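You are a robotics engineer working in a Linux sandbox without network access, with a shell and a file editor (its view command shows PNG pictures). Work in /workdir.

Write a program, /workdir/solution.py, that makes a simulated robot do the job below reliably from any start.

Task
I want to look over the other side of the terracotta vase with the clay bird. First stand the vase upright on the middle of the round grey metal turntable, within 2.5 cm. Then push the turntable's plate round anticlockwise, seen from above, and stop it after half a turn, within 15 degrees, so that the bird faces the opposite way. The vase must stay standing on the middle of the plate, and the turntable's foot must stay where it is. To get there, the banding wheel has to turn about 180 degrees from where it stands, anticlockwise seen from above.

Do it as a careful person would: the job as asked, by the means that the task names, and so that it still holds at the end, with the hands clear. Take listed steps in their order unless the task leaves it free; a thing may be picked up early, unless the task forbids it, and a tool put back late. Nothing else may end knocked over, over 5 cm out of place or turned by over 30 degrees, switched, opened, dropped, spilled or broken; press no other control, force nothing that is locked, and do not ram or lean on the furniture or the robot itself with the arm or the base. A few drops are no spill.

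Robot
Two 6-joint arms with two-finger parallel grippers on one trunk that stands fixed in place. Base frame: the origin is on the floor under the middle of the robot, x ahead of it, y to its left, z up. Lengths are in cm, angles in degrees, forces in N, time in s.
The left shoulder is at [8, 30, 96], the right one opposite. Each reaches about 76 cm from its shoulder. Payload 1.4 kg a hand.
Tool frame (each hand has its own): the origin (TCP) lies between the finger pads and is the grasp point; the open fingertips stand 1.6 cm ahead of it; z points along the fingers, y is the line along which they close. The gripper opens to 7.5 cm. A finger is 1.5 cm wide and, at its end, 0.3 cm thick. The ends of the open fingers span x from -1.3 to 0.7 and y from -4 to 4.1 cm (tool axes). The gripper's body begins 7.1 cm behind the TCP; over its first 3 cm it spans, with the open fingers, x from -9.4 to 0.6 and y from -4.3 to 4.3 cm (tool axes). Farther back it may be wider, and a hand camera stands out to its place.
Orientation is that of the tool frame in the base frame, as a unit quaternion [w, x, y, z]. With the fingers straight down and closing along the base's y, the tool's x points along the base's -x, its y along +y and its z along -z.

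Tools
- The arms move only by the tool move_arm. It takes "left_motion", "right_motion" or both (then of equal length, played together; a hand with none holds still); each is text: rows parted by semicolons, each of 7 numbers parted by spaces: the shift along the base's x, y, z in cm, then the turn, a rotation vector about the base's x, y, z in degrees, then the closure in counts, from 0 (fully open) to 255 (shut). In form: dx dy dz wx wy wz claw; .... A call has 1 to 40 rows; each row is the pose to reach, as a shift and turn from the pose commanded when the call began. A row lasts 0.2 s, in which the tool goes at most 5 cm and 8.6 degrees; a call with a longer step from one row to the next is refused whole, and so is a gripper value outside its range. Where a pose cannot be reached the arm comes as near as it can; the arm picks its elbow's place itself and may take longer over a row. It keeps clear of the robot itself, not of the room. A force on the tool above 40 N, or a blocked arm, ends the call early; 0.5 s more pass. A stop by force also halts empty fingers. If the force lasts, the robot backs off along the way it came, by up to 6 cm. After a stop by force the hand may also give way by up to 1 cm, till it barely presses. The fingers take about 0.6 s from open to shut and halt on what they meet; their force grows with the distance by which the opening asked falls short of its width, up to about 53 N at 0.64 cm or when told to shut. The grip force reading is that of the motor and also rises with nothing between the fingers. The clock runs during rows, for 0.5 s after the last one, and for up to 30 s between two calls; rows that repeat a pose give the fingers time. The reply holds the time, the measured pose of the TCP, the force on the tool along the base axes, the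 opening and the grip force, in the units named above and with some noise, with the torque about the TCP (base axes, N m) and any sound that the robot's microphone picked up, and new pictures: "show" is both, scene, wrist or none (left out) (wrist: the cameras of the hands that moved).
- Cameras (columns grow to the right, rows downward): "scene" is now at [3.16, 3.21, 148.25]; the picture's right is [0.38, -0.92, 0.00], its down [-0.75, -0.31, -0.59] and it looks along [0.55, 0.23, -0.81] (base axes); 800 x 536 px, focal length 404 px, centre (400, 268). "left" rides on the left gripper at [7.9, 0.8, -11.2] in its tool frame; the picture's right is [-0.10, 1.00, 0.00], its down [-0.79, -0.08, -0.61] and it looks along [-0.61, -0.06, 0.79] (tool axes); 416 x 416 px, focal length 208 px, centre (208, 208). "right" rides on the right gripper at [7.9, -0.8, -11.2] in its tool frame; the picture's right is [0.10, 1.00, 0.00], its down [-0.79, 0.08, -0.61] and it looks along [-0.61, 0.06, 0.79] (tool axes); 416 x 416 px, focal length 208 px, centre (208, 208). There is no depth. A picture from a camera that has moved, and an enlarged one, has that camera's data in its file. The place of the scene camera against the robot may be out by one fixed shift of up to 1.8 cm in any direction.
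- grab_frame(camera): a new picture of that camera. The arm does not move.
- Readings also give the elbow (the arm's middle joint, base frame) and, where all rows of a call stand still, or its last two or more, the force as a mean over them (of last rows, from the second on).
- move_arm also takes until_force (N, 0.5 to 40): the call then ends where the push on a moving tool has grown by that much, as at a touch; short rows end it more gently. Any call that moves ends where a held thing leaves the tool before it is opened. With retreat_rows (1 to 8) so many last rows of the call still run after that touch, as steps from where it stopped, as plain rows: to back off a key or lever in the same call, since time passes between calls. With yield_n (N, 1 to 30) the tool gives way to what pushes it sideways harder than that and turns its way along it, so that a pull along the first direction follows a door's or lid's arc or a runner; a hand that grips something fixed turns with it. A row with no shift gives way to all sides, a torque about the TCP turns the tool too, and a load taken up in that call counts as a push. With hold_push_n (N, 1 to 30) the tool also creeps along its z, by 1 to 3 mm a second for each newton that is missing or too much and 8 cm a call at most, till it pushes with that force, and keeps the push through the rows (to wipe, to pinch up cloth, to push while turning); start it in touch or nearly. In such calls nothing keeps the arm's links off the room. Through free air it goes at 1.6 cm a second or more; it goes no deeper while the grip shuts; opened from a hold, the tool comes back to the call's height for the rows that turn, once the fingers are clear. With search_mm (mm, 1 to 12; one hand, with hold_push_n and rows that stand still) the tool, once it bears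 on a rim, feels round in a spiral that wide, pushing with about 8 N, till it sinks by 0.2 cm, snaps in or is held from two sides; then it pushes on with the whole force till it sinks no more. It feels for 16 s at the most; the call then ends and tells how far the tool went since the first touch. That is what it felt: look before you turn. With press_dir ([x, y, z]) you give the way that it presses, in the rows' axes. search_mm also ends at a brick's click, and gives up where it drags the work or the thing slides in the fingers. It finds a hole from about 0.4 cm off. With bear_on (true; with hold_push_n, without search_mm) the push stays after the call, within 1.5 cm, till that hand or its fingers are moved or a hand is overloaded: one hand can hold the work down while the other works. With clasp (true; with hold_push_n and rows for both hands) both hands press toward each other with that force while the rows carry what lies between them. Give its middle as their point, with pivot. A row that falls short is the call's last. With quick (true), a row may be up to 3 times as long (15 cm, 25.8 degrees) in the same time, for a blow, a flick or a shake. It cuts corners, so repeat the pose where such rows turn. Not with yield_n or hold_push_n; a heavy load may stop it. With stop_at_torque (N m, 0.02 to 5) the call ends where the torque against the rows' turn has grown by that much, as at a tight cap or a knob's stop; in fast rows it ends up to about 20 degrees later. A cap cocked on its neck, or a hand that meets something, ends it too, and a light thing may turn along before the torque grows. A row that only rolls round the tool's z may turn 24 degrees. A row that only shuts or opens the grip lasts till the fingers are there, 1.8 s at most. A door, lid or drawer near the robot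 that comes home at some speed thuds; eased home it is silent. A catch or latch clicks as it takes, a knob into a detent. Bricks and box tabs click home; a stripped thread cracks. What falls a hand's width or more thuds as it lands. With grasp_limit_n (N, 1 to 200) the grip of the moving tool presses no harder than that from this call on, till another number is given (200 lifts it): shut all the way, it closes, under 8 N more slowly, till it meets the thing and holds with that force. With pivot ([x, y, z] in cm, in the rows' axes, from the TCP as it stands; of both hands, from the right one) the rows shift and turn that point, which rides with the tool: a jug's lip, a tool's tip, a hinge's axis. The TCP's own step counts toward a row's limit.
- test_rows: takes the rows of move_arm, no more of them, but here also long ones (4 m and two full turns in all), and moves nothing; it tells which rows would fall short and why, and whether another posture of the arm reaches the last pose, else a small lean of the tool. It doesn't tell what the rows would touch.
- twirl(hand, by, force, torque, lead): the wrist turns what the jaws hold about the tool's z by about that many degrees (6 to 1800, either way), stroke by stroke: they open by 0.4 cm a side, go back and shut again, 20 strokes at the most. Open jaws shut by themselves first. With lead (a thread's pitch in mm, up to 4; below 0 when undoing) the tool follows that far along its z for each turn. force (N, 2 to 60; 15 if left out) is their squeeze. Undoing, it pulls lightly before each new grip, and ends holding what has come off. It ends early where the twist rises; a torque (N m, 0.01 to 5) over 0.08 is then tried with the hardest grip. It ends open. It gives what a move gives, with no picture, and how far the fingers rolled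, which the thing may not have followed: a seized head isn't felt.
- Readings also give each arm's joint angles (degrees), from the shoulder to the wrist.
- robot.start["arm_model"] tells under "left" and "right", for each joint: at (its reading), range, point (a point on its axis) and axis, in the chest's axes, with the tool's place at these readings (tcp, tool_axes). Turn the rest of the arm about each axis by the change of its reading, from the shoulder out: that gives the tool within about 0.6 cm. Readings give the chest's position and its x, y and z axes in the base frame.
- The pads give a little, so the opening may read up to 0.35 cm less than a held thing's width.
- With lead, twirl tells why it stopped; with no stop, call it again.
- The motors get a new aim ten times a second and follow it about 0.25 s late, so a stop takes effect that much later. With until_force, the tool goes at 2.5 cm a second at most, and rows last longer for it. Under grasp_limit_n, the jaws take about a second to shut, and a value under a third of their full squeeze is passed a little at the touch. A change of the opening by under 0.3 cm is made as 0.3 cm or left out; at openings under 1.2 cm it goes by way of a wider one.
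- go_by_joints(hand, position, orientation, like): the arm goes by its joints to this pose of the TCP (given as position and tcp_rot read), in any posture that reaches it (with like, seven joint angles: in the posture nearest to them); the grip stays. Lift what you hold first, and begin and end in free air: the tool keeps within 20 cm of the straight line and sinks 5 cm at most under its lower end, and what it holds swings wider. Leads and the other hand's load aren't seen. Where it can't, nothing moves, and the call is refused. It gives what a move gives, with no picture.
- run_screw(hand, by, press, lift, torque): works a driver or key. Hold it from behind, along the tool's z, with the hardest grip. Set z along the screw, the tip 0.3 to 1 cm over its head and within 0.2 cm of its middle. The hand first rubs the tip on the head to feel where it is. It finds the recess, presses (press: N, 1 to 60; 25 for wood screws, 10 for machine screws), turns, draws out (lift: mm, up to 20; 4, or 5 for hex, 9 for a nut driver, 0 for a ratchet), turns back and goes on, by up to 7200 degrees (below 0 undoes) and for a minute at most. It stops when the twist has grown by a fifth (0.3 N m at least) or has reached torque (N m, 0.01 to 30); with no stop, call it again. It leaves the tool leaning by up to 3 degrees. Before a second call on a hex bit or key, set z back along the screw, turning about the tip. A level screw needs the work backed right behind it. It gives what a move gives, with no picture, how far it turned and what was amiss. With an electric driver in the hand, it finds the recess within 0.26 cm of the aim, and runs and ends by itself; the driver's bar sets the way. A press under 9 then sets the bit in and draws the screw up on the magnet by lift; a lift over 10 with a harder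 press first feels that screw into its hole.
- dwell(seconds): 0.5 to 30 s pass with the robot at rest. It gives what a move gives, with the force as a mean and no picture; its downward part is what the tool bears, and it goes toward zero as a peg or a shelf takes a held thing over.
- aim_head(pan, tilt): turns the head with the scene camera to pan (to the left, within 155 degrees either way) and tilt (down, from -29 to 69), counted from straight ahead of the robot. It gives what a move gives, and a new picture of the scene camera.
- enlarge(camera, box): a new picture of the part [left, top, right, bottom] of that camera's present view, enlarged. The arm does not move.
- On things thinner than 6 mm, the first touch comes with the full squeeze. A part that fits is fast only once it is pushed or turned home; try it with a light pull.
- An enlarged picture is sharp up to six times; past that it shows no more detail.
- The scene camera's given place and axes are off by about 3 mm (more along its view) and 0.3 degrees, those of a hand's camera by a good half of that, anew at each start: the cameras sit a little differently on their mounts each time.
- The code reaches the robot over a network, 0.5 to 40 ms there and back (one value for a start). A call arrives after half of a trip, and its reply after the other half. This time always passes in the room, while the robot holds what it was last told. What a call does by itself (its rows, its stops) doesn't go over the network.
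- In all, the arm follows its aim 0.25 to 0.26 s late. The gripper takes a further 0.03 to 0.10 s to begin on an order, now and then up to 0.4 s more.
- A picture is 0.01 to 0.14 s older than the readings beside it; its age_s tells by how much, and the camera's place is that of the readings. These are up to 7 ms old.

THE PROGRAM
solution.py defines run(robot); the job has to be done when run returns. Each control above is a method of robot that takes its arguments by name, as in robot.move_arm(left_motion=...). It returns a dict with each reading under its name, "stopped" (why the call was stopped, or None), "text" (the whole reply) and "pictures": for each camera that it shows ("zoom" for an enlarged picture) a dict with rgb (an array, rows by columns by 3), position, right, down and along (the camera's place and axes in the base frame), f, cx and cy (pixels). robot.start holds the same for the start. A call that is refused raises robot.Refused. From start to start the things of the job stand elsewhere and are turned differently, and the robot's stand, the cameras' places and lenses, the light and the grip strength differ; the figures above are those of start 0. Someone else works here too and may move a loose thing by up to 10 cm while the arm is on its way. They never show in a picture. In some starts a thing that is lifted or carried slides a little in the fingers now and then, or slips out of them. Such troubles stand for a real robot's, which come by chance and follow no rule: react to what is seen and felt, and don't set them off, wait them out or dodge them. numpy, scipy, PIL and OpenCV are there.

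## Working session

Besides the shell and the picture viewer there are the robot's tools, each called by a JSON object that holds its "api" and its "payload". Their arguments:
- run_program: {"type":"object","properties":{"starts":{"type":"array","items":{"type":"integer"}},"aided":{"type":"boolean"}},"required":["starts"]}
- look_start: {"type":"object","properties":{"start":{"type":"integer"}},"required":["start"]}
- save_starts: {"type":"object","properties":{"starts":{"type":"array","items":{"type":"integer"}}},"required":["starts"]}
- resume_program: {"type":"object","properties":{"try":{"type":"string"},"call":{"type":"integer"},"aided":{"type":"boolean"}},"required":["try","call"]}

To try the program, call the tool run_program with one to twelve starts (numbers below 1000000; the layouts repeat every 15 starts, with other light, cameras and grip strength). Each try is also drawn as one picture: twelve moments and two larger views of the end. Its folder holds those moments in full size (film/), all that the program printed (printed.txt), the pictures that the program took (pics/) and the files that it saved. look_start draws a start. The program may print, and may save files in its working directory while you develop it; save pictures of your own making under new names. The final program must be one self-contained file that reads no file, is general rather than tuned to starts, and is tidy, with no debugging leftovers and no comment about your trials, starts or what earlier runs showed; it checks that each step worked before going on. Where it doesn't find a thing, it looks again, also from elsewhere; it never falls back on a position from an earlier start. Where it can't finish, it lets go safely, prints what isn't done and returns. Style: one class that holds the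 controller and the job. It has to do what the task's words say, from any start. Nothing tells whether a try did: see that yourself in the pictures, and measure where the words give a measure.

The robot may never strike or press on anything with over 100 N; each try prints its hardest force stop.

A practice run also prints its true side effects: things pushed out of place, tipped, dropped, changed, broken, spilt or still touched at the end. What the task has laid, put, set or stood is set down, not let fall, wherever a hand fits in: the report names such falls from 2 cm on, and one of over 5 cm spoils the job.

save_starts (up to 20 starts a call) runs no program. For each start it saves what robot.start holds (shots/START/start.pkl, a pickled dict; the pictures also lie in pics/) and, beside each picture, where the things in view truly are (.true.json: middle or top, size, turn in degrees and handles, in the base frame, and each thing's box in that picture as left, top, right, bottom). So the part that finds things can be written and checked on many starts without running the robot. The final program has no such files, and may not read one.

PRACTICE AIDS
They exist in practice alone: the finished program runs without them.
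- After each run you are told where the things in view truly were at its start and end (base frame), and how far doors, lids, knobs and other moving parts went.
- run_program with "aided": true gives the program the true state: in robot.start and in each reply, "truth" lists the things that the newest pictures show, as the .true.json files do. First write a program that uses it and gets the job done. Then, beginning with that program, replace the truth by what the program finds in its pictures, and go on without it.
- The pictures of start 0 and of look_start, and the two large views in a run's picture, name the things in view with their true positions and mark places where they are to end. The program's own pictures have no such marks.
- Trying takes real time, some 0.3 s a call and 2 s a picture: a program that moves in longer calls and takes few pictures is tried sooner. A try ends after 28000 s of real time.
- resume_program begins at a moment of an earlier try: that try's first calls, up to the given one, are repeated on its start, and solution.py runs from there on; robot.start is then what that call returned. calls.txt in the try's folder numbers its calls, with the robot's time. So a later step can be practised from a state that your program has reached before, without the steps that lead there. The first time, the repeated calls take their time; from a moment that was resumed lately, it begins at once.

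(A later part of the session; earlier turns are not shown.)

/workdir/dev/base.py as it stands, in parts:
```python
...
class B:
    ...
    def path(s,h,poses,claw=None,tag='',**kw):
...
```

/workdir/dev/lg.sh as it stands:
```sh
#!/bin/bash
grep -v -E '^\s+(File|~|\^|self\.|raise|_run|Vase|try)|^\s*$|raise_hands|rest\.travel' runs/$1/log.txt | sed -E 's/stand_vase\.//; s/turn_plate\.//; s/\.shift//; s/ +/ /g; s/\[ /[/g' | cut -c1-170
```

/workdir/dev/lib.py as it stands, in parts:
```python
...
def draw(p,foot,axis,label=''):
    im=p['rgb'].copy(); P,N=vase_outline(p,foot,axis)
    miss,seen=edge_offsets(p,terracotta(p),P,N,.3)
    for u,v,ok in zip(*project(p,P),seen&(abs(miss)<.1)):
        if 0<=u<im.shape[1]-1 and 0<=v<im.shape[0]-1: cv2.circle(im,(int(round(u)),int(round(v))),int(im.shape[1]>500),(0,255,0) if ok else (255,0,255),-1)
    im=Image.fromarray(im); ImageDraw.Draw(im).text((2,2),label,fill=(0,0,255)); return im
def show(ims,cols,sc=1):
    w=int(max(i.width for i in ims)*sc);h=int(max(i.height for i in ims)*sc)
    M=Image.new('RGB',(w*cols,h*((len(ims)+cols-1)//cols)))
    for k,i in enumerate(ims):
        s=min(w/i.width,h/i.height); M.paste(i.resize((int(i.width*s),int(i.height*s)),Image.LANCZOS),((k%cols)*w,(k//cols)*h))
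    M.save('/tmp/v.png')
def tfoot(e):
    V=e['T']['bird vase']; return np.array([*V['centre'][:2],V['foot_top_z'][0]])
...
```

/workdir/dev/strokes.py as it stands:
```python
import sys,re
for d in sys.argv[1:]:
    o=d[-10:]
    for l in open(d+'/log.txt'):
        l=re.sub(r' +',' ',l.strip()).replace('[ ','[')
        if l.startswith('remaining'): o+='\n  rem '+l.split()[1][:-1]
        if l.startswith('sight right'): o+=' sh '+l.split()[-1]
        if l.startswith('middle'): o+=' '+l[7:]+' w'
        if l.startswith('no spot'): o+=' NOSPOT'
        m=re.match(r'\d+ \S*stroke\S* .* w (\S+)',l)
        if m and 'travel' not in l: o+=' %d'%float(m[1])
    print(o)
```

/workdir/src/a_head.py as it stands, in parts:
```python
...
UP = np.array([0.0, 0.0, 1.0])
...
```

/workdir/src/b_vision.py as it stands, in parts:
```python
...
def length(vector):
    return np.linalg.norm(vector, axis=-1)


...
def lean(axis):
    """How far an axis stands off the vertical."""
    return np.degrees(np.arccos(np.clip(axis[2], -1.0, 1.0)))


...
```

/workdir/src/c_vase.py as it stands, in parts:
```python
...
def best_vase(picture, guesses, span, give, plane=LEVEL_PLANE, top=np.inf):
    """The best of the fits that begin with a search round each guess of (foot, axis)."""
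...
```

{"api": "run_program", "payload": {"starts": [61,62,63,64,65,66,67,68,69,70,71,72], "aided": true}}

```text
start 61: the program ran to its end; ended at 164 s after 111 calls; force stops 0; side effects: none; picture: runs/025_start61/film.png
truly, at the start (base frame, cm): bird vase middle [55.4, 35.8, 84.5], turned 166.0 degrees; banding wheel plate top [49.5, -1.8, 84.1], turned -44.0 degrees; banding wheel middle [49.5, -1.8, 83.4], turned to -0.0 degrees (shut 0.0, open 360.0); clay ball middle [36.4, 35.8, 77.0]; desk fan speed dial middle [38.2, 75.7, 80.5], turned to 0.0 degrees (shut 0.0, open 120.0); small round clay cutter middle [11.5, 59.7, 76.8], turned -44.0 degrees; clay tub lid middle [56.1, 58.4, 80.9], turned -34.0 degrees; clay tub middle [56.1, 58.4, 78.4], turned -34.0 degrees; desk fan middle [40.6, 82.3, 95.8], turned -20.0 degrees; banding wheel stand middle [49.5, -1.8, 78.7], turned -44.0 degrees; right table drawer middle [72.4, -21.2, 67.4], slid to 0.0 (shut 0.0, open 25.0)
truly, at the end (base frame, cm): bird vase middle [50.3, -2.3, 92.8], turned -9.0 degrees; banding wheel plate top [49.5, -1.8, 84.1], turned 138.0 degrees; banding wheel middle [49.5, -1.8, 83.4], turned to 181.8 degrees (shut 0.0, open 360.0); clay ball middle [36.4, 35.8, 77.0]; fan rotor middle [39.2, 78.4, 102.3], turned to 0.0 degrees (shut 0.0, open 180.0); clay tub lid middle [56.1, 58.4, 80.9], turned -34.0 degrees; small round clay cutter middle [11.5, 59.7, 76.8], turned -44.0 degrees; clay tub middle [56.1, 58.4, 78.4], turned -34.0 degrees; banding wheel stand middle [49.5, -1.8, 78.7], turned -44.0 degrees; large round clay cutter middle [17.4, 69.4, 76.8], turned -44.0 degrees; left table drawer middle [22.0, 27.3, 67.4], slid to 0.0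 (shut 0.0, open 25.0)
truly, parts that move: banding wheel turns from 0 (shut) to 360 (open) degrees: -0 at the start, -6.6 to 188.2 on the way, 181.8 at the end; desk fan speed dial turns from 0 (shut) to 120 (open) degrees: 0 at the start, 0 to 0 on the way, 0 at the end; right table drawer slides from 0 (shut) to 250 (open) mm: 0 at the start, 0 to 0 on the way, 0 at the end; fan rotor turns from 0 (shut) to 180 (open) degrees: 0 at the start, 0 to 0 on the way, 0 at the end; left table drawer slides from 0 (shut) to 250 (open) mm: 0 at the start, 0 to 0 on the way, 0 at the end
Done: the vase stands on the plate, turned by 181 degrees.

start 62: the program ran to its end; ended at 134 s after 88 calls; force stops 0; side effects: none; picture: runs/025_start62/film.png
truly, at the start (base frame, cm): bird vase middle [50.1, 31.1, 85.6], turned -58.0 degrees; banding wheel plate top [52.3, -0.3, 85.1], turned -43.0 degrees; banding wheel middle [52.3, -0.3, 84.5], turned to -0.0 degrees (shut 0.0, open 360.0); clay ball middle [38.6, 37.1, 78.1]; small round clay cutter middle [13.4, 60.7, 77.9], turned -43.0 degrees; desk fan speed dial middle [39.9, 77.0, 81.6], turned to 0.0 degrees (shut 0.0, open 120.0); clay tub lid middle [58.0, 60.0, 82.0], turned -33.0 degrees; clay tub middle [58.0, 60.0, 79.5], turned -33.0 degrees; desk fan middle [42.2, 83.7, 96.8], turned -19.0 degrees; banding wheel stand middle [52.3, -0.3, 79.8], turned -43.0 degrees; right table drawer middle [75.5, -19.4, 68.5], slid to 0.0 (shut 0.0, open 25.0)
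truly, at the end (base frame, cm): bird vase middle [52.6, -0.4, 93.8], turned 126.0 degrees; banding wheel middle [52.3, -0.3, 84.5], turned to 185.5 degrees (shut 0.0, open 360.0); clay ball middle [38.6, 37.1, 78.1]; fan rotor middle [40.8, 79.7, 103.4], turned to 0.0 degrees (shut 0.0, open 180.0); small round clay cutter middle [13.4, 60.7, 77.9], turned -43.0 degrees; clay tub lid middle [58.0, 60.0, 82.0], turned -33.0 degrees; clay tub middle [58.0, 60.0, 79.5], turned -33.0 degrees; large round clay cutter middle [19.1, 70.4, 77.9], turned -43.0 degrees; banding wheel stand middle [52.3, -0.3, 79.8], turned -43.0 degrees
truly, parts that move: banding wheel turns from 0 (shut) to 360 (open) degrees: -0 at the start, -1.5 to 187.4 on the way, 185.5 at the end; desk fan speed dial turns from 0 (shut) to 120 (open) degrees: 0 at the start, 0 to 0 on the way, 0 at the end; right table drawer slides from 0 (shut) to 250 (open) mm: 0 at the start, 0 to 0 on the way, 0 at the end; fan rotor turns from 0 (shut) to 180 (open) degrees: 0 at the start, 0 to 0 on the way, 0 at the end
Done: the vase stands on the plate, turned by 185 degrees.

start 63: the program ran to its end; ended at 138 s after 91 calls; force stops 0; side effects: none; picture: runs/025_start63/film.png
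truly, at the start (base frame, cm): bird vase middle [53.6, 31.3, 85.1], turned 138.0 degrees; banding wheel plate top [46.7, -1.4, 84.7], turned -46.0 degrees; banding wheel middle [46.7, -1.4, 84.0], turned to -0.0 degrees (shut 0.0, open 360.0); clay ball middle [35.0, 36.6, 77.6]; clay tub lid middle [55.6, 58.5, 81.6], turned -36.0 degrees; desk fan speed dial middle [38.4, 76.4, 81.2], turned to 0.0 degrees (shut 0.0, open 120.0); small round clay cutter middle [11.1, 61.5, 77.4], turned -46.0 degrees; clay tub middle [55.6, 58.5, 79.0], turned -36.0 degrees; large round clay cutter middle [17.3, 70.9, 77.4], turned -46.0 degrees; fan rotor middle [39.5, 79.1, 102.9], turned to 0.0 degrees (shut 0.0, open 180.0); desk fan middle [41.0, 82.9, 96.4], turned -22.0 degrees; banding wheel stand middle [46.7, -1.4, 79.3], turned -46.0 degrees; right table drawer middle [68.9, -21.7, 68.0], slid to 0.0 (shut 0.0, open 25.0); kingfisher sketch middle [74.9, 47.9, 76.5], its own corners [[62.4, 44.8, 76.5], [73.5, 35.1, 76.5], [87.3, 50.9, 76.5], [76.2, 60.7, 76.5]], 100% lying open
truly, at the end (base frame, cm): bird vase middle [46.3, -1.4, 93.4], turned -38.0 degrees; banding wheel plate top [46.7, -1.4, 84.7], turned 137.0 degrees; banding wheel middle [46.7, -1.4, 84.0], turned to 183.2 degrees (shut 0.0, open 360.0); clay ball middle [35.0, 36.6, 77.6]; clay tub lid middle [55.6, 58.5, 81.6], turned -36.0 degrees; fan rotor middle [39.5, 79.1, 102.9], turned to 0.0 degrees (shut 0.0, open 180.0); clay tub middle [55.6, 58.5, 79.0], turned -36.0 degrees; small round clay cutter middle [11.1, 61.5, 77.4], turned -46.0 degrees; banding wheel stand middle [46.7, -1.4, 79.3], turned -46.0 degrees; large round clay cutter middle [17.3, 70.9, 77.4], turned -46.0 degrees
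truly, parts that move: banding wheel turns from 0 (shut) to 360 (open) degrees: -0 at the start, -6.9 to 184.7 on the way, 183.2 at the end; desk fan speed dial turns from 0 (shut) to 120 (open) degrees: 0 at the start, 0 to 0 on the way, 0 at the end; fan rotor turns from 0 (shut) to 180 (open) degrees: 0 at the start, 0 to 0 on the way, 0 at the end; right table drawer slides from 0 (shut) to 250 (open) mm: 0 at the start, 0 to 0 on the way, 0 at the end
Done: the vase stands on the plate, turned by 183 degrees.

start 64: the program ran to its end; ended at 134 s after 88 calls; force stops 0; side effects: none; picture: runs/025_start64/film.png
truly, at the start (base frame, cm): bird vase middle [40.4, 24.7, 84.2], turned 133.0 degrees; banding wheel plate top [40.6, -7.6, 83.7], turned -51.0 degrees; banding wheel middle [40.6, -7.6, 83.0], turned to -0.0 degrees (shut 0.0, open 360.0); clay ball middle [32.1, 31.3, 76.7]; clay tub lid middle [54.4, 51.4, 80.6], turned -41.0 degrees; clay tub middle [54.4, 51.4, 78.1], turned -41.0 degrees; banding wheel stand middle [40.6, -7.6, 78.4], turned -51.0 degrees; kingfisher sketch middle [72.7, 39.2, 75.5], its own corners [[60.0, 37.2, 75.5], [70.3, 26.6, 75.5], [85.4, 41.2, 75.5], [75.1, 51.9, 75.5]], 100% lying open; round rolling board middle [63.7, 6.0, 75.7], turned -51.0 degrees; rolled clay beak middle [61.9, 4.1, 76.2]; needle tool middle [71.8, -13.7, 76.0], turned 45.0 degrees; ball stylus middle [85.0, 13.1, 75.9], turned -58.0 degrees; talc bottle cap middle [73.3, -3.6, 84.8], turned -51.0 degrees; fine brush middle [78.2, -19.5, 76.5], turned 39.0 degrees; talc bottle middle [73.3, -3.6, 80.3], turned -51.0 degrees; modelling stick middle [88.1, 17.1, 75.9], turned -46.0 degrees
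truly, at the end (base frame, cm): bird vase middle [40.7, -8.2, 92.4], turned -52.0 degrees; banding wheel middle [40.6, -7.6, 83.0], turned to 176.0 degrees (shut 0.0, open 360.0); clay ball middle [32.1, 31.3, 76.7]; fan rotor middle [40.0, 73.2, 102.0], turned to 0.0 degrees (shut 0.0, open 180.0); banding wheel stand middle [40.6, -7.6, 78.4], turned -51.0 degrees; clay tub lid middle [54.4, 51.4, 80.6], turned -41.0 degrees; clay tub middle [54.4, 51.4, 78.1], turned -41.0 degrees; desk fan speed dial middle [38.7, 70.7, 80.2], turned to 0.0 degrees (shut 0.0, open 120.0); small round clay cutter middle [10.3, 58.0, 76.5], turned -51.0 degrees; desk fan middle [41.9, 77.0, 95.4], turned -27.0 degrees; large round clay cutter middle [17.3, 66.9, 76.5], turned -51.0 degrees; right table drawer middle [61.0, -29.6, 67.0], slid to 0.0 (shut 0.0, open 25.0)
truly, parts that move: banding wheel turns from 0 (shut) to 360 (open) degrees: -0 at the start, -6.9 to 183.8 on the way, 176 at the end; fan rotor turns from 0 (shut) to 180 (open) degrees: 0 at the start, 0 to 0 on the way, 0 at the end; desk fan speed dial turns from 0 (shut) to 120 (open) degrees: 0 at the start, 0 to 0 on the way, 0 at the end; right table drawer slides from 0 (shut) to 250 (open) mm: 0 at the start, 0 to 0 on the way, 0 at the end
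Done: the vase stands on the plate, turned by 176 degrees.

start 65: the program ran to its end; ended at 134 s after 87 calls; force stops 0; side effects: none; picture: runs/025_start65/film.png
truly, at the start (base frame, cm): bird vase middle [38.6, 26.3, 84.4], turned 46.0 degrees; banding wheel plate top [44.6, 2.9, 84.0], turned -42.0 degrees; banding wheel middle [44.6, 2.9, 83.3], turned to -0.0 degrees (shut 0.0, open 360.0); round rolling board middle [65.3, 20.0, 76.0], turned -42.0 degrees; small clay lump middle [69.0, 23.3, 76.5]; clay ball middle [30.2, 40.0, 76.9]; banding wheel stand middle [44.6, 2.9, 78.6], turned -42.0 degrees; talc bottle cap middle [76.3, 11.9, 85.1], turned -42.0 degrees; talc bottle middle [76.3, 11.9, 80.6], turned -42.0 degrees; kingfisher sketch middle [69.1, 54.2, 75.8], its own corners [[56.9, 50.2, 75.7], [68.7, 41.3, 75.8], [81.3, 58.1, 75.7], [69.5, 67.0, 75.8]], 100% lying open; clay tub lid middle [49.1, 63.4, 80.8], turned -32.0 degrees; clay tub middle [49.1, 63.4, 78.3], turned -32.0 degrees; ball stylus middle [85.3, 30.2, 76.2], turned -49.0 degrees; right table drawer middle [68.2, -15.7, 67.3], slid to 0.0 (shut 0.0, open 25.0); modelling stick middle [87.7, 34.7, 76.2], turned -37.0 degrees; needle tool middle [76.4, 1.8, 76.3], turned 54.0 degrees
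truly, at the end (base frame, cm): bird vase middle [44.2, 3.0, 92.7], turned -129.0 degrees; banding wheel middle [44.6, 2.9, 83.3], turned to 186.1 degrees (shut 0.0, open 360.0); clay ball middle [30.2, 40.0, 76.9]; clay tub lid middle [49.1, 63.4, 80.8], turned -32.0 degrees; clay tub middle [49.1, 63.4, 78.3], turned -32.0 degrees; fan rotor middle [31.5, 82.7, 102.2], turned to 0.0 degrees (shut 0.0, open 180.0); left table drawer middle [16.1, 31.1, 67.3], slid to 0.0 (shut 0.0, open 25.0)
truly, parts that move: banding wheel turns from 0 (shut) to 360 (open) degrees: -0 at the start, -2.2 to 186.9 on the way, 186.1 at the end; right table drawer slides from 0 (shut) to 250 (open) mm: 0 at the start, 0 to 0 on the way, 0 at the end; fan rotor turns from 0 (shut) to 180 (open) degrees: 0 at the start, 0 to 0 on the way, 0 at the end; left table drawer slides from 0 (shut) to 250 (open) mm: 0 at the start, 0 to 0 on the way, 0 at the end
Done: the vase stands on the plate, turned by 186 degrees.

start 66: the program ran to its end; ended at 135 s after 90 calls; force stops 0; side effects: none; picture: runs/025_start66/film.png
truly, at the start (base frame, cm): bird vase middle [51.2, 32.7, 84.0], turned -170.0 degrees; banding wheel plate top [46.7, -6.2, 83.6], turned -47.0 degrees; banding wheel middle [46.7, -6.2, 82.9], turned to -0.0 degrees (shut 0.0, open 360.0); desk fan speed dial middle [39.8, 71.9, 80.0], turned to 0.0 degrees (shut 0.0, open 120.0); clay ball middle [35.7, 32.1, 76.5]; clay tub lid middle [56.7, 53.6, 80.4], turned -37.0 degrees; clay tub middle [56.7, 53.6, 77.9], turned -37.0 degrees; large round clay cutter middle [18.6, 66.7, 76.3], turned -47.0 degrees; small round clay cutter middle [12.3, 57.4, 76.3], turned -47.0 degrees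; fan rotor middle [41.0, 74.5, 101.8], turned to 0.0 degrees (shut 0.0, open 180.0); banding wheel stand middle [46.7, -6.2, 78.2], turned -47.0 degrees; desk fan middle [42.6, 78.3, 95.3], turned -23.0 degrees; right table drawer middle [68.5, -26.8, 66.9], slid to 0.0 (shut 0.0, open 25.0); needle tool middle [78.3, -10.2, 75.9], turned 49.0 degrees; kingfisher sketch middle [75.8, 42.6, 75.4], its own corners [[63.2, 39.8, 75.3], [74.2, 29.9, 75.4], [88.3, 45.4, 75.3], [77.3, 55.4, 75.4]], 100% lying open
truly, at the end (base frame, cm): bird vase middle [45.8, -6.3, 92.3], turned 12.0 degrees; banding wheel middle [46.7, -6.2, 82.9], turned to 181.8 degrees (shut 0.0, open 360.0); clay ball middle [35.7, 32.1, 76.5]; fan rotor middle [41.0, 74.5, 101.8], turned to 0.0 degrees (shut 0.0, open 180.0); clay tub lid middle [56.7, 53.6, 80.4], turned -37.0 degrees; banding wheel stand middle [46.7, -6.2, 78.2], turned -47.0 degrees; clay tub middle [56.7, 53.6, 77.9], turned -37.0 degrees; small round clay cutter middle [12.3, 57.4, 76.3], turned -47.0 degrees; desk fan speed dial middle [39.8, 71.9, 80.0], turned to 0.0 degrees (shut 0.0, open 120.0); large round clay cutter middle [18.6, 66.7, 76.3], turned -47.0 degrees; desk fan middle [42.6, 78.3, 95.3], turned -23.0 degrees
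truly, parts that move: banding wheel turns from 0 (shut) to 360 (open) degrees: -0 at the start, -7.4 to 182 on the way, 181.8 at the end; desk fan speed dial turns from 0 (shut) to 120 (open) degrees: 0 at the start, 0 to 0 on the way, 0 at the end; fan rotor turns from 0 (shut) to 180 (open) degrees: 0 at the start, 0 to 0 on the way, 0 at the end; right table drawer slides from 0 (shut) to 250 (open) mm: 0 at the start, 0 to 0 on the way, 0 at the end
Done: the vase stands on the plate, turned by 181 degrees.

start 67: the program ran to its end; ended at 182 s after 124 calls; force stops 0; side effects: none; picture: runs/025_start67/film.png
truly, at the start (base frame, cm): bird vase middle [41.9, 19.8, 84.4], turned -48.0 degrees; banding wheel plate top [45.9, -1.8, 84.0], turned -41.0 degrees; banding wheel middle [45.9, -1.8, 83.3], turned to -0.0 degrees (shut 0.0, open 360.0); clay ball middle [30.7, 34.9, 76.9]; clay tub lid middle [49.1, 58.7, 80.8], turned -31.0 degrees; banding wheel stand middle [45.9, -1.8, 78.6], turned -41.0 degrees; clay tub middle [49.1, 58.7, 78.3], turned -31.0 degrees; round rolling board middle [66.3, 15.6, 76.0], turned -41.0 degrees; kingfisher sketch middle [69.3, 49.9, 75.8], its own corners [[57.2, 45.7, 75.7], [69.2, 37.1, 75.8], [81.4, 54.2, 75.7], [69.4, 62.8, 75.8]], 100% lying open; right table drawer middle [70.0, -19.9, 67.3], slid to 0.0 (shut 0.0, open 25.0); talc bottle cap middle [77.4, 7.8, 85.1], turned -41.0 degrees; talc bottle middle [77.4, 7.8, 80.6], turned -41.0 degrees
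truly, at the end (base frame, cm): bird vase middle [46.5, -1.8, 92.7], turned 135.0 degrees; banding wheel plate top [45.9, -1.8, 84.0], turned 144.0 degrees; banding wheel middle [45.9, -1.8, 83.3], turned to 184.4 degrees (shut 0.0, open 360.0); clay ball middle [30.7, 34.9, 76.9]; clay tub lid middle [49.1, 58.7, 80.8], turned -31.0 degrees; clay tub middle [49.1, 58.7, 78.3], turned -31.0 degrees; banding wheel stand middle [45.9, -1.8, 78.6], turned -41.0 degrees; small round clay cutter middle [4.5, 57.4, 76.7], turned -41.0 degrees; left table drawer middle [16.8, 25.7, 67.3], slid to 0.0 (shut 0.0, open 25.0); desk fan middle [32.3, 81.6, 95.7], turned -17.0 degrees; large round clay cutter middle [9.8, 67.4, 76.7], turned -41.0 degrees
truly, parts that move: banding wheel turns from 0 (shut) to 360 (open) degrees: -0 at the start, -4.4 to 197.8 on the way, 184.4 at the end; right table drawer slides from 0 (shut) to 250 (open) mm: 0 at the start, 0 to 0 on the way, 0 at the end; fan rotor turns from 0 (shut) to 180 (open) degrees: 0 at the start, 0 to 0 on the way, 0 at the end; desk fan speed dial turns from 0 (shut) to 120 (open) degrees: 0 at the start, 0 to 0 on the way, 0 at the end; left table drawer slides from 0 (shut) to 250 (open) mm: 0 at the start, 0 to 0 on the way, 0 at the end
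Setback: the plate did not follow the finger.
Done: the vase stands on the plate, turned by 184 degrees.

start 68: the program ran to its end; ended at 136 s after 87 calls; force stops 0; side effects: none; picture: runs/025_start68/film.png
truly, at the start (base frame, cm): bird vase middle [49.0, 20.0, 84.8], turned 121.0 degrees; banding wheel plate top [49.3, -1.7, 84.4], turned -43.0 degrees; banding wheel middle [49.3, -1.7, 83.7], turned to -0.0 degrees (shut 0.0, open 360.0); clay ball middle [35.9, 35.8, 77.3]; banding wheel stand middle [49.3, -1.7, 79.0], turned -43.0 degrees; clay tub lid middle [55.4, 58.6, 81.3], turned -33.0 degrees; clay tub middle [55.4, 58.6, 78.7], turned -33.0 degrees; round rolling board middle [70.5, 14.8, 76.4], turned -43.0 degrees; right table drawer middle [72.5, -20.9, 67.7], slid to 0.0 (shut 0.0, open 25.0); kingfisher sketch middle [75.1, 48.9, 76.2], its own corners [[62.8, 45.3, 76.1], [74.4, 36.1, 76.2], [87.5, 52.5, 76.1], [75.9, 61.7, 76.2]], 100% lying open; small round clay cutter middle [10.8, 59.4, 77.1], turned -43.0 degrees
truly, at the end (base frame, cm): bird vase middle [49.2, -2.0, 93.1], turned -58.0 degrees; banding wheel plate top [49.3, -1.7, 84.4], turned 142.0 degrees; banding wheel middle [49.3, -1.7, 83.7], turned to 185.1 degrees (shut 0.0, open 360.0); clay ball middle [35.9, 35.8, 77.3]; clay tub lid middle [55.4, 58.6, 81.3], turned -33.0 degrees; fan rotor middle [38.3, 78.4, 102.6], turned to 0.0 degrees (shut 0.0, open 180.0); clay tub middle [55.4, 58.6, 78.7], turned -33.0 degrees; small round clay cutter middle [10.8, 59.4, 77.1], turned -43.0 degrees; left table drawer middle [21.6, 27.2, 67.7], slid to 0.0 (shut 0.0, open 25.0); desk fan speed dial middle [37.4, 75.7, 80.9], turned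 to 0.0 degrees (shut 0.0, open 120.0); banding wheel stand middle [49.3, -1.7, 79.0], turned -43.0 degrees; large round clay cutter middle [16.6, 69.2, 77.1], turned -43.0 degrees; desk fan middle [39.7, 82.3, 96.1], turned -19.0 degrees
truly, parts that move: banding wheel turns from 0 (shut) to 360 (open) degrees: -0 at the start, -2.8 to 186.1 on the way, 185.1 at the end; right table drawer slides from 0 (shut) to 250 (open) mm: 0 at the start, 0 to 0 on the way, 0 at the end; fan rotor turns from 0 (shut) to 180 (open) degrees: 0 at the start, 0 to 0 on the way, 0 at the end; desk fan speed dial turns from 0 (shut) to 120 (open) degrees: 0 at the start, 0 to 0 on the way, 0 at the end; left table drawer slides from 0 (shut) to 250 (open) mm: 0 at the start, 0 to 0 on the way, 0 at the end
Done: the vase stands on the plate, turned by 184 degrees.

start 69: the program ran to its end; ended at 161 s after 112 calls; force stops 0; side effects: none; picture: runs/025_start69/film.png
truly, at the start (base frame, cm): bird vase middle [60.4, 24.1, 84.9], turned 93.0 degrees; banding wheel plate top [51.9, -8.1, 84.4], turned -51.0 degrees; banding wheel middle [51.9, -8.1, 83.7], turned to -0.0 degrees (shut 0.0, open 360.0); clay ball middle [43.4, 30.8, 77.4]; banding wheel stand middle [51.9, -8.1, 79.0], turned -51.0 degrees; clay tub lid middle [65.7, 50.9, 81.3], turned -41.0 degrees; clay tub middle [65.7, 50.9, 78.8], turned -41.0 degrees; small round clay cutter middle [21.6, 57.5, 77.1], turned -51.0 degrees; right table drawer middle [72.3, -30.1, 67.7], slid to 0.0 (shut 0.0, open 25.0); large round clay cutter middle [28.5, 66.4, 77.1], turned -51.0 degrees; round rolling board middle [75.0, 5.5, 76.4], turned -51.0 degrees
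truly, at the end (base frame, cm): bird vase middle [51.3, -7.7, 93.1], turned -96.0 degrees; banding wheel middle [51.9, -8.1, 83.7], turned to 180.4 degrees (shut 0.0, open 360.0); clay ball middle [43.4, 30.8, 77.4]; small round clay cutter middle [21.6, 57.5, 77.1], turned -51.0 degrees; fan rotor middle [51.3, 72.7, 102.7], turned to 0.0 degrees (shut 0.0, open 180.0); banding wheel stand middle [51.9, -8.1, 79.0], turned -51.0 degrees; large round clay cutter middle [28.5, 66.4, 77.1], turned -51.0 degrees; clay tub lid middle [65.7, 50.9, 81.3], turned -41.0 degrees; clay tub middle [65.7, 50.9, 78.8], turned -41.0 degrees; desk fan middle [53.2, 76.5, 96.1], turned -27.0 degrees
truly, parts that move: banding wheel turns from 0 (shut) to 360 (open) degrees: -0 at the start, -2.5 to 181.3 on the way, 180.4 at the end; right table drawer slides from 0 (shut) to 250 (open) mm: 0 at the start, 0 to 0 on the way, 0 at the end; fan rotor turns from 0 (shut) to 180 (open) degrees: 0 at the start, 0 to 0 on the way, 0 at the end
Setback: stopped in row 9 (left hand): the held thing left the tool; the commanded pose is now the measured one.
Done: the vase stands on the plate, turned by 180 degrees.

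start 70: the program ran to its end; ended at 156 s after 102 calls; force stops 0; side effects: none; picture: runs/025_start70/film.png
truly, at the start (base frame, cm): bird vase middle [42.5, 17.1, 84.0], turned 14.0 degrees; banding wheel plate top [46.4, -1.3, 83.6], turned -44.0 degrees; banding wheel middle [46.4, -1.3, 82.9], turned to -0.0 degrees (shut 0.0, open 360.0); clay ball middle [33.2, 36.2, 76.5]; banding wheel stand middle [46.4, -1.3, 78.2], turned -44.0 degrees; clay tub lid middle [52.8, 59.0, 80.5], turned -34.0 degrees; clay tub middle [52.8, 59.0, 77.9], turned -34.0 degrees; round rolling board middle [67.6, 15.0, 75.6], turned -44.0 degrees; right table drawer middle [69.4, -20.6, 66.9], slid to 0.0 (shut 0.0, open 25.0); kingfisher sketch middle [72.5, 49.1, 75.4], its own corners [[60.2, 45.6, 75.3], [71.7, 36.3, 75.4], [84.9, 52.7, 75.3], [73.3, 61.9, 75.4]], 100% lying open
truly, at the end (base frame, cm): bird vase middle [46.0, -1.0, 92.3], turned -162.0 degrees; banding wheel middle [46.4, -1.3, 82.9], turned to 185.1 degrees (shut 0.0, open 360.0); clay ball middle [33.2, 36.2, 76.5]; clay tub lid middle [52.8, 59.0, 80.5], turned -34.0 degrees; fan rotor middle [35.9, 78.8, 101.8], turned to 0.0 degrees (shut 0.0, open 180.0); clay tub middle [52.8, 59.0, 77.9], turned -34.0 degrees; banding wheel stand middle [46.4, -1.3, 78.2], turned -44.0 degrees; small round clay cutter middle [8.3, 60.1, 76.3], turned -44.0 degrees; left table drawer middle [18.8, 27.7, 66.9], slid to 0.0 (shut 0.0, open 25.0); large round clay cutter middle [14.1, 69.8, 76.3], turned -44.0 degrees
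truly, parts that move: banding wheel turns from 0 (shut) to 360 (open) degrees: -0 at the start, -4.3 to 190.9 on the way, 185.1 at the end; right table drawer slides from 0 (shut) to 250 (open) mm: 0 at the start, 0 to 0 on the way, 0 at the end; fan rotor turns from 0 (shut) to 180 (open) degrees: 0 at the start, 0 to 0 on the way, 0 at the end; left table drawer slides from 0 (shut) to 250 (open) mm: 0 at the start, 0 to 0 on the way, 0 at the end
Done: the vase stands on the plate, turned by 185 degrees.

start 71: the program ran to its end; ended at 161 s after 114 calls; force stops 0; side effects: none; picture: runs/025_start71/film.png
truly, at the start (base frame, cm): bird vase middle [53.4, 15.2, 84.9], turned -61.0 degrees; banding wheel plate top [42.9, -10.1, 84.5], turned -51.0 degrees; banding wheel middle [42.9, -10.1, 83.8], turned to -0.0 degrees (shut 0.0, open 360.0); clay ball middle [34.6, 28.8, 77.4]; banding wheel stand middle [42.9, -10.1, 79.1], turned -51.0 degrees; clay tub lid middle [57.0, 48.8, 81.4], turned -41.0 degrees; clay tub middle [57.0, 48.8, 78.8], turned -41.0 degrees; right table drawer middle [63.3, -32.2, 67.8], slid to 0.0 (shut 0.0, open 25.0); needle tool middle [74.2, -16.3, 76.8], turned 45.0 degrees; kingfisher sketch middle [75.2, 36.6, 76.3], its own corners [[62.5, 34.6, 76.2], [72.8, 24.0, 76.3], [87.9, 38.5, 76.2], [77.7, 49.2, 76.3]], 100% lying open; small round clay cutter middle [12.9, 55.6, 77.2], turned -51.0 degrees; round rolling board middle [66.1, 3.4, 76.5], turned -51.0 degrees; rolled clay beak middle [64.3, 1.5, 77.0]; large round clay cutter middle [19.9, 64.5, 77.2], turned -51.0 degrees; fan rotor middle [42.7, 70.7, 102.7], turned to 0.0 degrees (shut 0.0, open 180.0); fine brush middle [80.5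, -22.2, 77.3], turned 39.0 degrees
truly, at the end (base frame, cm): bird vase middle [43.6, -10.1, 93.2], turned 122.0 degrees; banding wheel middle [42.9, -10.1, 83.8], turned to 185.0 degrees (shut 0.0, open 360.0); fan rotor middle [42.7, 70.7, 102.7], turned to 0.0 degrees (shut 0.0, open 180.0); clay ball middle [34.6, 28.8, 77.4]; banding wheel stand middle [42.9, -10.1, 79.1], turned -51.0 degrees; clay tub lid middle [57.0, 48.8, 81.4], turned -41.0 degrees; desk fan speed dial middle [41.4, 68.2, 81.0], turned to 0.0 degrees (shut 0.0, open 120.0); small round clay cutter middle [12.9, 55.6, 77.2], turned -51.0 degrees; clay tub middle [57.0, 48.8, 78.8], turned -41.0 degrees; large round clay cutter middle [19.9, 64.5, 77.2], turned -51.0 degrees; desk fan middle [44.6, 74.4, 96.2], turned -27.0 degrees; right table drawer middle [63.3, -32.2, 67.8], slid to 0.0 (shut 0.0, open 25.0)
truly, parts that move: banding wheel turns from 0 (shut) to 360 (open) degrees: -0 at the start, -1.3 to 185.2 on the way, 185 at the end; right table drawer slides from 0 (shut) to 250 (open) mm: 0 at the start, 0 to 0 on the way, 0 at the end; fan rotor turns from 0 (shut) to 180 (open) degrees: 0 at the start, 0 to 0 on the way, 0 at the end; desk fan speed dial turns from 0 (shut) to 120 (open) degrees: 0 at the start, 0 to 0 on the way, 0 at the end
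Setback: stopped in row 7 (left hand): the held thing left the tool; the commanded pose is now the measured one.
Done: the vase stands on the plate, turned by 184 degrees.

start 72: the program ran to its end; ended at 180 s after 126 calls; force stops 0; side effects: none; picture: runs/025_start72/film.png
truly, at the start (base frame, cm): bird vase middle [49.1, 27.7, 84.1], turned 23.0 degrees; banding wheel plate top [50.1, 1.6, 83.7], turned -44.0 degrees; banding wheel middle [50.1, 1.6, 83.0], turned to -0.0 degrees (shut 0.0, open 360.0); clay ball middle [37.1, 39.2, 76.6]; small round clay cutter middle [12.3, 63.2, 76.4], turned -44.0 degrees; large round clay cutter middle [18.1, 72.8, 76.4], turned -44.0 degrees; clay tub lid middle [56.9, 61.8, 80.5], turned -34.0 degrees; clay tub middle [56.9, 61.8, 78.0], turned -34.0 degrees; desk fan middle [41.4, 85.7, 95.4], turned -20.0 degrees; banding wheel stand middle [50.1, 1.6, 78.3], turned -44.0 degrees; right table drawer middle [73.0, -17.9, 67.0], slid to 0.0 (shut 0.0, open 25.0)
truly, at the end (base frame, cm): bird vase middle [49.9, 1.9, 92.4], turned -154.0 degrees; banding wheel plate top [50.1, 1.6, 83.7], turned 140.0 degrees; banding wheel middle [50.1, 1.6, 83.0], turned to 184.1 degrees (shut 0.0, open 360.0); clay ball middle [37.1, 39.2, 76.6]; clay tub lid middle [56.9, 61.8, 80.5], turned -34.0 degrees; fan rotor middle [40.0, 81.8, 101.9], turned to 0.0 degrees (shut 0.0, open 180.0); left table drawer middle [22.7, 30.8, 67.0], slid to 0.0 (shut 0.0, open 25.0); small round clay cutter middle [12.3, 63.2, 76.4], turned -44.0 degrees; clay tub middle [56.9, 61.8, 78.0], turned -34.0 degrees; banding wheel stand middle [50.1, 1.6, 78.3], turned -44.0 degrees
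truly, parts that move: banding wheel turns from 0 (shut) to 360 (open) degrees: -0 at the start, -3.2 to 189.5 on the way, 184.1 at the end; right table drawer slides from 0 (shut) to 250 (open) mm: 0 at the start, 0 to 0 on the way, 0 at the end; fan rotor turns from 0 (shut) to 180 (open) degrees: 0 at the start, 0 to 0 on the way, 0 at the end; left table drawer slides from 0 (shut) to 250 (open) mm: 0 at the start, 0 to 0 on the way, 0 at the end
Setback: the plate did not follow the finger.
Done: the vase stands on the plate, turned by 184 degrees.
```

```bash
cd /workdir && python dev/summ.py runs/025*
```

```text
025_start61 s:y-1,t2,w0 s:y-1,t1,w-4 r:y-1,t0,w-4 r:y-1,t0,w-4 | off 0.9 w182 y185 rem 182 106 35 -6 -3 0.68 0.59 0.68
025_start62 s:y-1,t3,w0 s:y-1,t3,w1 r:y-1,t0,w1 | off 0.3 w186 y184 rem 179 112 41 -4 0.68 0.60 0.64
025_start63 s:y0,t3,w0 s:y0,t2,w0 r:y0,t0,w0 | off 0.4 w183 y184 rem 180 113 42 -3 0.76 0.74 0.72
025_start64 s:y-1,t1,w0 s:y-1,t1,w0 r:y0,t0,w0 | off 0.6 w176 y175 rem 179 113 47 4 0.73 0.77 0.51
025_start65 s:y-1,t1,w0 s:y0,t1,w0 r:y0,t0,w0 | off 0.4 w186 y185 rem 179 108 35 -5 0.79 0.70 0.76
025_start66 s:y0,t1,w0 s:y0,t1,w0 r:y0,t0,w0 | off 0.9 w182 y182 rem 179 112 44 0 0.73 0.71 0.66
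025_start67 s:y-1,t2,w0 s:y-1,t2,w1 r:y0,t0,w1 r:y0,t0,w1 | off 0.6 w184 y183 rem 179 107 34 -7 -7 -3 0.61 0.77 0.62
025_start68 s:y-4,t1,w0 s:y-4,t2,w0 r:y-4,t0,w0 | off 0.3 w185 y181 rem 180 108 38 -4 0.87 0.81 0.86
025_start69 s:y-11,t2,w0 s:y-10,t2,w-1 r:y-11,t0,w-1 | off 0.7 w180 y171 rem 180 103 35 0 0.70 0.60 0.81
025_start70 s:y-1,t2,w0 s:y-1,t1,w0 r:y-1,t0,w0 | off 0.5 w185 y184 rem 179 105 29 -7 -4 0.64 0.67 0.59
025_start71 s:y-1,t1,w0 s:y-1,t0,w1 r:y-1,t0,w1 | off 0.7 w185 y183 rem 179 109 38 -3 0.56 0.62 0.49
025_start72 s:y1,t5,w0 s:y1,t6,w0 r:y-1,t3,w0 r:y-1,t1,w0 r:y-1,t0,w0 | off 0.4 w184 y183 rem 179 107 34 -5 -5 -3 0.76 0.64 0.45
```

```bash
cd /workdir && python dev/strokes.py runs/025_start{61,64,67,72}; dev/lg.sh 025_start72 | grep -v "plate at" | sed -n '/pinch/,/remaining/p' | grep -v "lip in"
```

```text
25_start61
  rem 182.0 sh 0.70 [0.4 0.48 -0.99] w -4 -4 -5 -6 74 74 71 71
  rem 106.5 sh 0.67 [0.28 0.13 -1.15] w 71 71 68 67 147 147 143 143
  rem 35.5 sh 0.59 [0.29 0.25 -1.18] w 143 143 142 142 185 186 184 184
  rem -6.0 sh 0.74 [0.57 0.63 -1.25] w 184 184 187 188 182 181 181 181
  rem -3.0
25_start64
  rem 179.7 sh 0.77 [-0.38 2.53 -0.15] w 0 0 -6 -6 74 74 66 66
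  rem 113.7 sh 0.85 [-0.33 2.56 -0.1 ] w 66 66 60 60 140 140 133 133
  rem 47.2 sh 0.84 [-0.57 2.34 0.23] w 133 133 128 129 182 183 176 176
  rem 4.7
25_start67
  rem 179.2 sh 0.77 [0.88 0.29 -1.38] w 1 1 -3 -4 75 76 72 72
  rem 107.7 sh 0.81 [1.02 0.45 -1.47] w 72 72 66 66 149 150 147 147
  rem 34.2 sh 0.82 [1.09 0.66 -1.56] w 147 147 144 144 190 191 189 189
  rem -7.7 sh 0.84 [1.04 0.54 -1.63] w 189 189 197 197 192 190 188 188
  rem -7.2 sh 0.85 [1.07 0.51 -1.63] w 188 188 196 197 191 190 184 184
  rem -3.2
25_start72
  rem 179.7 sh 0.75 [-0.58 2.88 1.06] w 0 0 -2 -3 74 75 72 72
  rem 107.2 sh 0.64 [-0.55 3.02 0.96] w 72 72 70 68 147 149 146 146
  rem 34.7 sh 0.83 [-0.6 2.86 0.9 ] w 146 146 145 146 186 187 186 186
  rem -5.7 sh 0.80 [-0.62 2.93 1.01] w 186 186 186 188 186 186 186 186
  rem -5.7 sh 0.82 [-0.64 2.91 0.93] w 186 186 187 189 185 184 184 184
  rem -3.2
24 pinch.set_claw t30 l [49.36 27.82 90.7 ] Fz 0.3 gap 5.8 | v [-1. 26.1 -8.3] yaw 23.0 tilt 0 w -0.0
 sight left [49.81 28.63 75.31] [-1.69 -3.04] 0.90
26 lift.bear t32 l [49.43 27.82 90.84] Fz -3.3 gap 5.8 | v [-1. 26.1 -8.3] yaw 23.0 tilt 0 w -0.0
27 lift t36 l [49.43 27.79 100.82] Fz -6.4 gap 5.77 | v [-1.1 26.1 1.6] yaw 25.0 tilt 0 w -0.0
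 sight left [49.89 28.62 85.39] [-2.06 -2.92] 0.86
29 lift t37 l [49.49 27.85 101.98] Fz -7.1 gap 5.77 | v [-1. 26.1 2.8] yaw 25.0 tilt 0 w -0.0
 sight left [49.89 28.69 86.54] [-1.87 -3.01] 0.87
 sight left [49.89 28.65 86.55] [-1.9 -2.98] 0.88
33 carry.tip_upright t43 l [50.27 1.08 103.02] Fz -5.4 gap 5.77 | v [0. -0.4 3.4] yaw 24.0 tilt 1 w -0.0
 sight left [50.79 1.83 87.62] [-1.88 -2.73] 0.90
 down [0.2 -0.05 -0.02] [-0.1 4.86] 0.47
36 carry.tip_upright t44 l [50.23 -0.17 102.99] Fz -6.4 gap 5.77 | v [0. -1.2 3. ] yaw 24.0 tilt 5 w -0.0
 sight left [50.79 1.59 87.69] [-2.38 -6.41] 0.91
 down [0.01 1.2 -0.01] [0.81 -1.07] 0.45
39 set_down t47 l [50.36 -0.31 100.05] Fz -1.6 gap 5.77 | v [0.1 -1.3 0.1] yaw 24.0 tilt 5 w -0.0
40 set_down.bear t50 l [50.25 -0.25 99.45] Fz 2.0 gap 5.77 | v [0. -1.2 -0.4] yaw 24.0 tilt 6 w 0.5
 down [0.07 0.09 -0.01] [0.45 -1.46] 0.47
42 release.set_claw t52 l [50.28 -0.16 99.49] Fz 0.2 gap 7.47 | v [0. -0.7 -0.2] yaw 22.0 tilt 3 w 0.0
 sight left [50.93 1.72 84.04] [-2.64 -3.95] 0.90
44 release t53 l [50.52 0.39 99.31] Fz 1.1 gap 7.47 | v [0.1 -0.5 -0.1] yaw 22.0 tilt 1 w 0.1
 sight left [50.86 1.84 83.93] [-1.58 -2.56] 0.93
46 release t54 l [50.65 1.06 99.04] Fz -2.2 gap 7.47 | v [0.2 -0.3 0. ] yaw 22.0 tilt 0 w -0.0
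 sight left [50.92 1.88 83.87] [-1.4 -1.57] 0.96
48 clear_hands t57 l [50.66 1.05 106.12] Fz -1.8 gap 7.47 | v [0.2 -0.3 0. ] yaw 22.0 tilt 0 w -0.0
 standing [50.75 1.02 83.92] 0.62
 remaining 179.75 [-0.06 0.13 0. ]
```

```bash
cd /workdir && cat > dev/held.py <<'E'
exec(open('/workdir/dev/lib.py').read())
import os,re
if not os.path.exists('dev/held.pkl'):
    B=[]
    for d in sorted(glob.glob('runs/014*')+glob.glob('runs/025*')):
        L=pickle.load(open(d+'/log.pkl','rb'))
        pl=np.array(re.search(r'plate at \[(.*)\]',open(d+'/log.txt').read())[1].split(),float)
        for k,e in enumerate(L):
            if 'zoom' in e['pictures'] and re.search('carry|set_down|sight_over',e['tag']):
                v=e['T']['bird vase']; rel=tfoot(e)-e['T']['banding wheel plate']['top']
                if length(rel[:2])<6: B.append((d[5:],k,e['pictures']['zoom'],pl,rel,v['tilt'],v['yaw']))
    pickle.dump(B,open('dev/held.pkl','wb'))
B=pickle.load(open('dev/held.pkl','rb')); R=[]
for d,k,p,pl,rel,t,yaw in B:
    f,a,s=best_vase(p,[(pl+rel,UP)],8.,(.3,8.),top=11.)
    R.append((abs(lean(a)-t),d,k,t,lean(a),s,yaw,f,a,p))
R.sort(key=lambda r:-r[0]); print(len(R),np.percentile([r[0] for r in R],[50,80,90,100]))
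seen=set(); ims=[]
for r in R:
    if r[1] in seen or len(ims)==4: continue
    seen.add(r[1]); print(*r[1:4],'%.1f %.2f'%r[4:6],r[6]); ims.append(draw(r[9],r[7],r[8],r[1]).crop((200,100,600,480)))
show(ims,4,.9)
E
python dev/held.py
```

```text
57 [0.53 1.19 2.7  5.36]
025_start72 35 1 6.4 0.52 24.0
014_start49 41 7 1.7 0.71 127.0
025_start62 37 3 0.3 0.64 -59.0
025_start70 33 2 0.4 0.58 13.0
```

View /tmp/v.png

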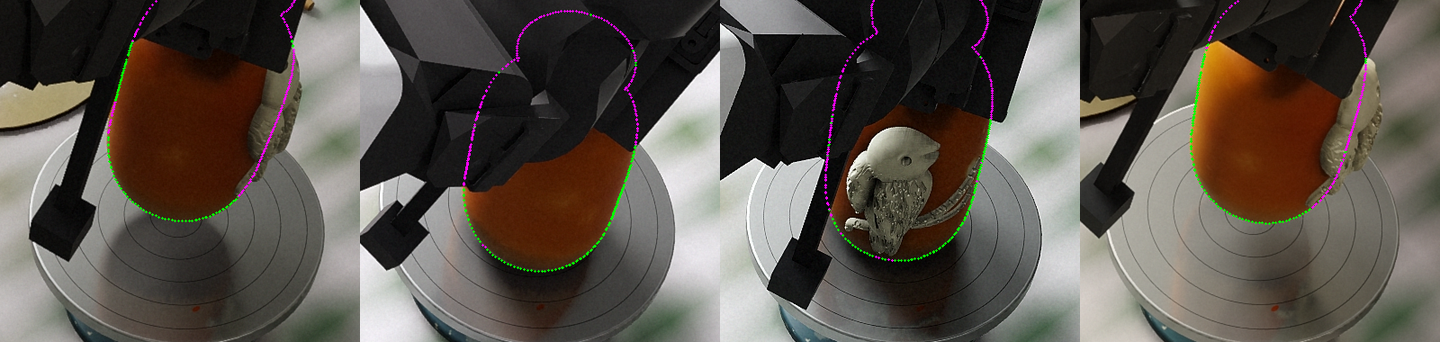

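```bash
cd /workdir && dev/lg.sh 014_start49 | grep -v "plate at" | sed -n '/lift.bear/,/withdraw/p' | grep -v "lip in" | cut -c1-120; for d in runs/025*; do echo -n "${d: -2}: "; grep -E "tip_upright| down" $d/log.txt | sed -E 's/.*tilt ([0-9]+) w.*/t\1/; s/ +down \[[^]]*\]//; s/ +/ /g' | tr '\n' ' '; echo; done
```

```text
26 lift.bear t33 l [40.01 24.52 90.75] Fz -4.4 gap 5.8 | v [-0.2 32.3 -8.3] yaw 133.0 tilt 0 w -0.0
27 lift t36 l [40.16 24.51 101.08] Fz -7.3 gap 5.8 | v [-0.2 32.3 2. ] yaw 133.0 tilt 1 w -0.0
 sight left [38.76 22.73 85.34] [3.54 5.82] 0.90
29 lift t37 l [40.17 24.57 101.99] Fz -6.0 gap 5.8 | v [-0.2 32.3 2.9] yaw 133.0 tilt 1 w -0.0
 sight left [38.77 22.76 86.28] [3.51 5.85] 0.88
 sight left [38.76 22.74 86.28] [3.55 5.86] 0.91
33 carry t44 l [40.95 -7.74 102.88] Fz -5.9 gap 5.63 | v [-0.3 -0.7 3.5] yaw 129.0 tilt 6 w -0.0
 sight left [37.45 -10.45 87.48] [9.7 9.08] 0.91
 down [-1.01 -1.42 3.41] [0.25 4.5 ] 0.77
36 carry t46 l [41.77 -7.71 102.94] Fz -7.1 gap 5.63 | v [0.4 -0.3 3.6] yaw 130.0 tilt 5 w -0.0
 sight left [38.62 -9.77 87.38] [7.77 7.19] 0.92
 down [-0.35 -0.44 3.53] [0.09 1.18] 0.74
39 set_down t49 l [41.82 -7.82 100.02] Fz -1.2 gap 5.63 | v [0.5 -0.4 0.7] yaw 130.0 tilt 5 w -0.0
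40 set_down.bear t51 l [41.6 -7.59 98.85] Fz 0.2 gap 5.59 | v [0. -0.2 -0.5] yaw 127.0 tilt 7 w 0.3
 down [-1.23 -0.29 -0.04] [0.7 1.85] 0.69
42 release.set_claw t53 l [41.69 -7.56 98.86] Fz 1.5 gap 7.48 | v [-1.1 -0.2 0. ] yaw 129.0 tilt 0 w 0.7
 sight left [37.7 -9.22 83.05] [3.95 5.42] 0.84
44 release t55 l [41.33 -8.48 99.33] Fz -1.8 gap 7.48 | v [-1.1 -0.2 0. ] yaw 129.0 tilt 0 w 0.7
 sight left [37.48 -9.56 82.95] [4.38 5.45] 0.91
46 release t56 l [41.06 -9.08 99.82] Fz -1.4 gap 7.48 | v [-1.1 -0.2 0. ] yaw 129.0 tilt 0 w 0.7
 sight left [37.34 -9.55 82.89] [5. 5.19] 0.89
48 clear_hands.withdraw t58 l [41.13 -9.11 106.56] Fz -2.3 gap 7.48 | v [-1.1 -0.2 0. ] yaw 129.0 tilt 0 w 0.7
61: t3  [-0.08 1.92] 0.72 t2  [-0.33 1.43] 0.73  [0.05 0.86] 0.68 
62: t4  [0.01 2.68] 0.68 t3  [-0.22 0.28] 0.69  [-0.17 -0.09] 0.64 
63: t2  [-0.79 -0.59] 0.75  [-0.29 -0.98] 0.72 
64: t1  [ 0.08 -0.17] 0.55 t1  [0.08 0.13] 0.53  [-0.18 -0.31] 0.51 
65: t1  [ 1.79 -0.11] 0.81  [ 1.17 -0.49] 0.76 
66: t1  [-0.01 -0.98] 0.72 t2  [-0.3 -0.92] 0.72  [-0.23 -0.88] 0.66 
67: t2  [-1.76 -1.48] 0.74 t2  [-1.35 -1.4 ] 0.70  [-0.15 -1.77] 0.62 
68: t1  [-1.33 -0.56] 0.95  [-0.06 -1.16] 0.86 
69: t2  [-0.73 -1.55] 0.81 t2  [-0.37 -1.73] 0.88  [ 0.16 -1.92] 0.85 
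70: t2  [-0.26 -0.44] 0.59  [-0.02 -0.44] 0.60 
71: t1  [0.26 0.23] 0.50 t1  [ 0.45 -0.68] 0.52  [-0.05 0.87] 0.49 
72: t1  [-0.1 4.86] 0.47 t5  [ 0.81 -1.07] 0.45  [ 0.45 -1.46] 0.47 
```

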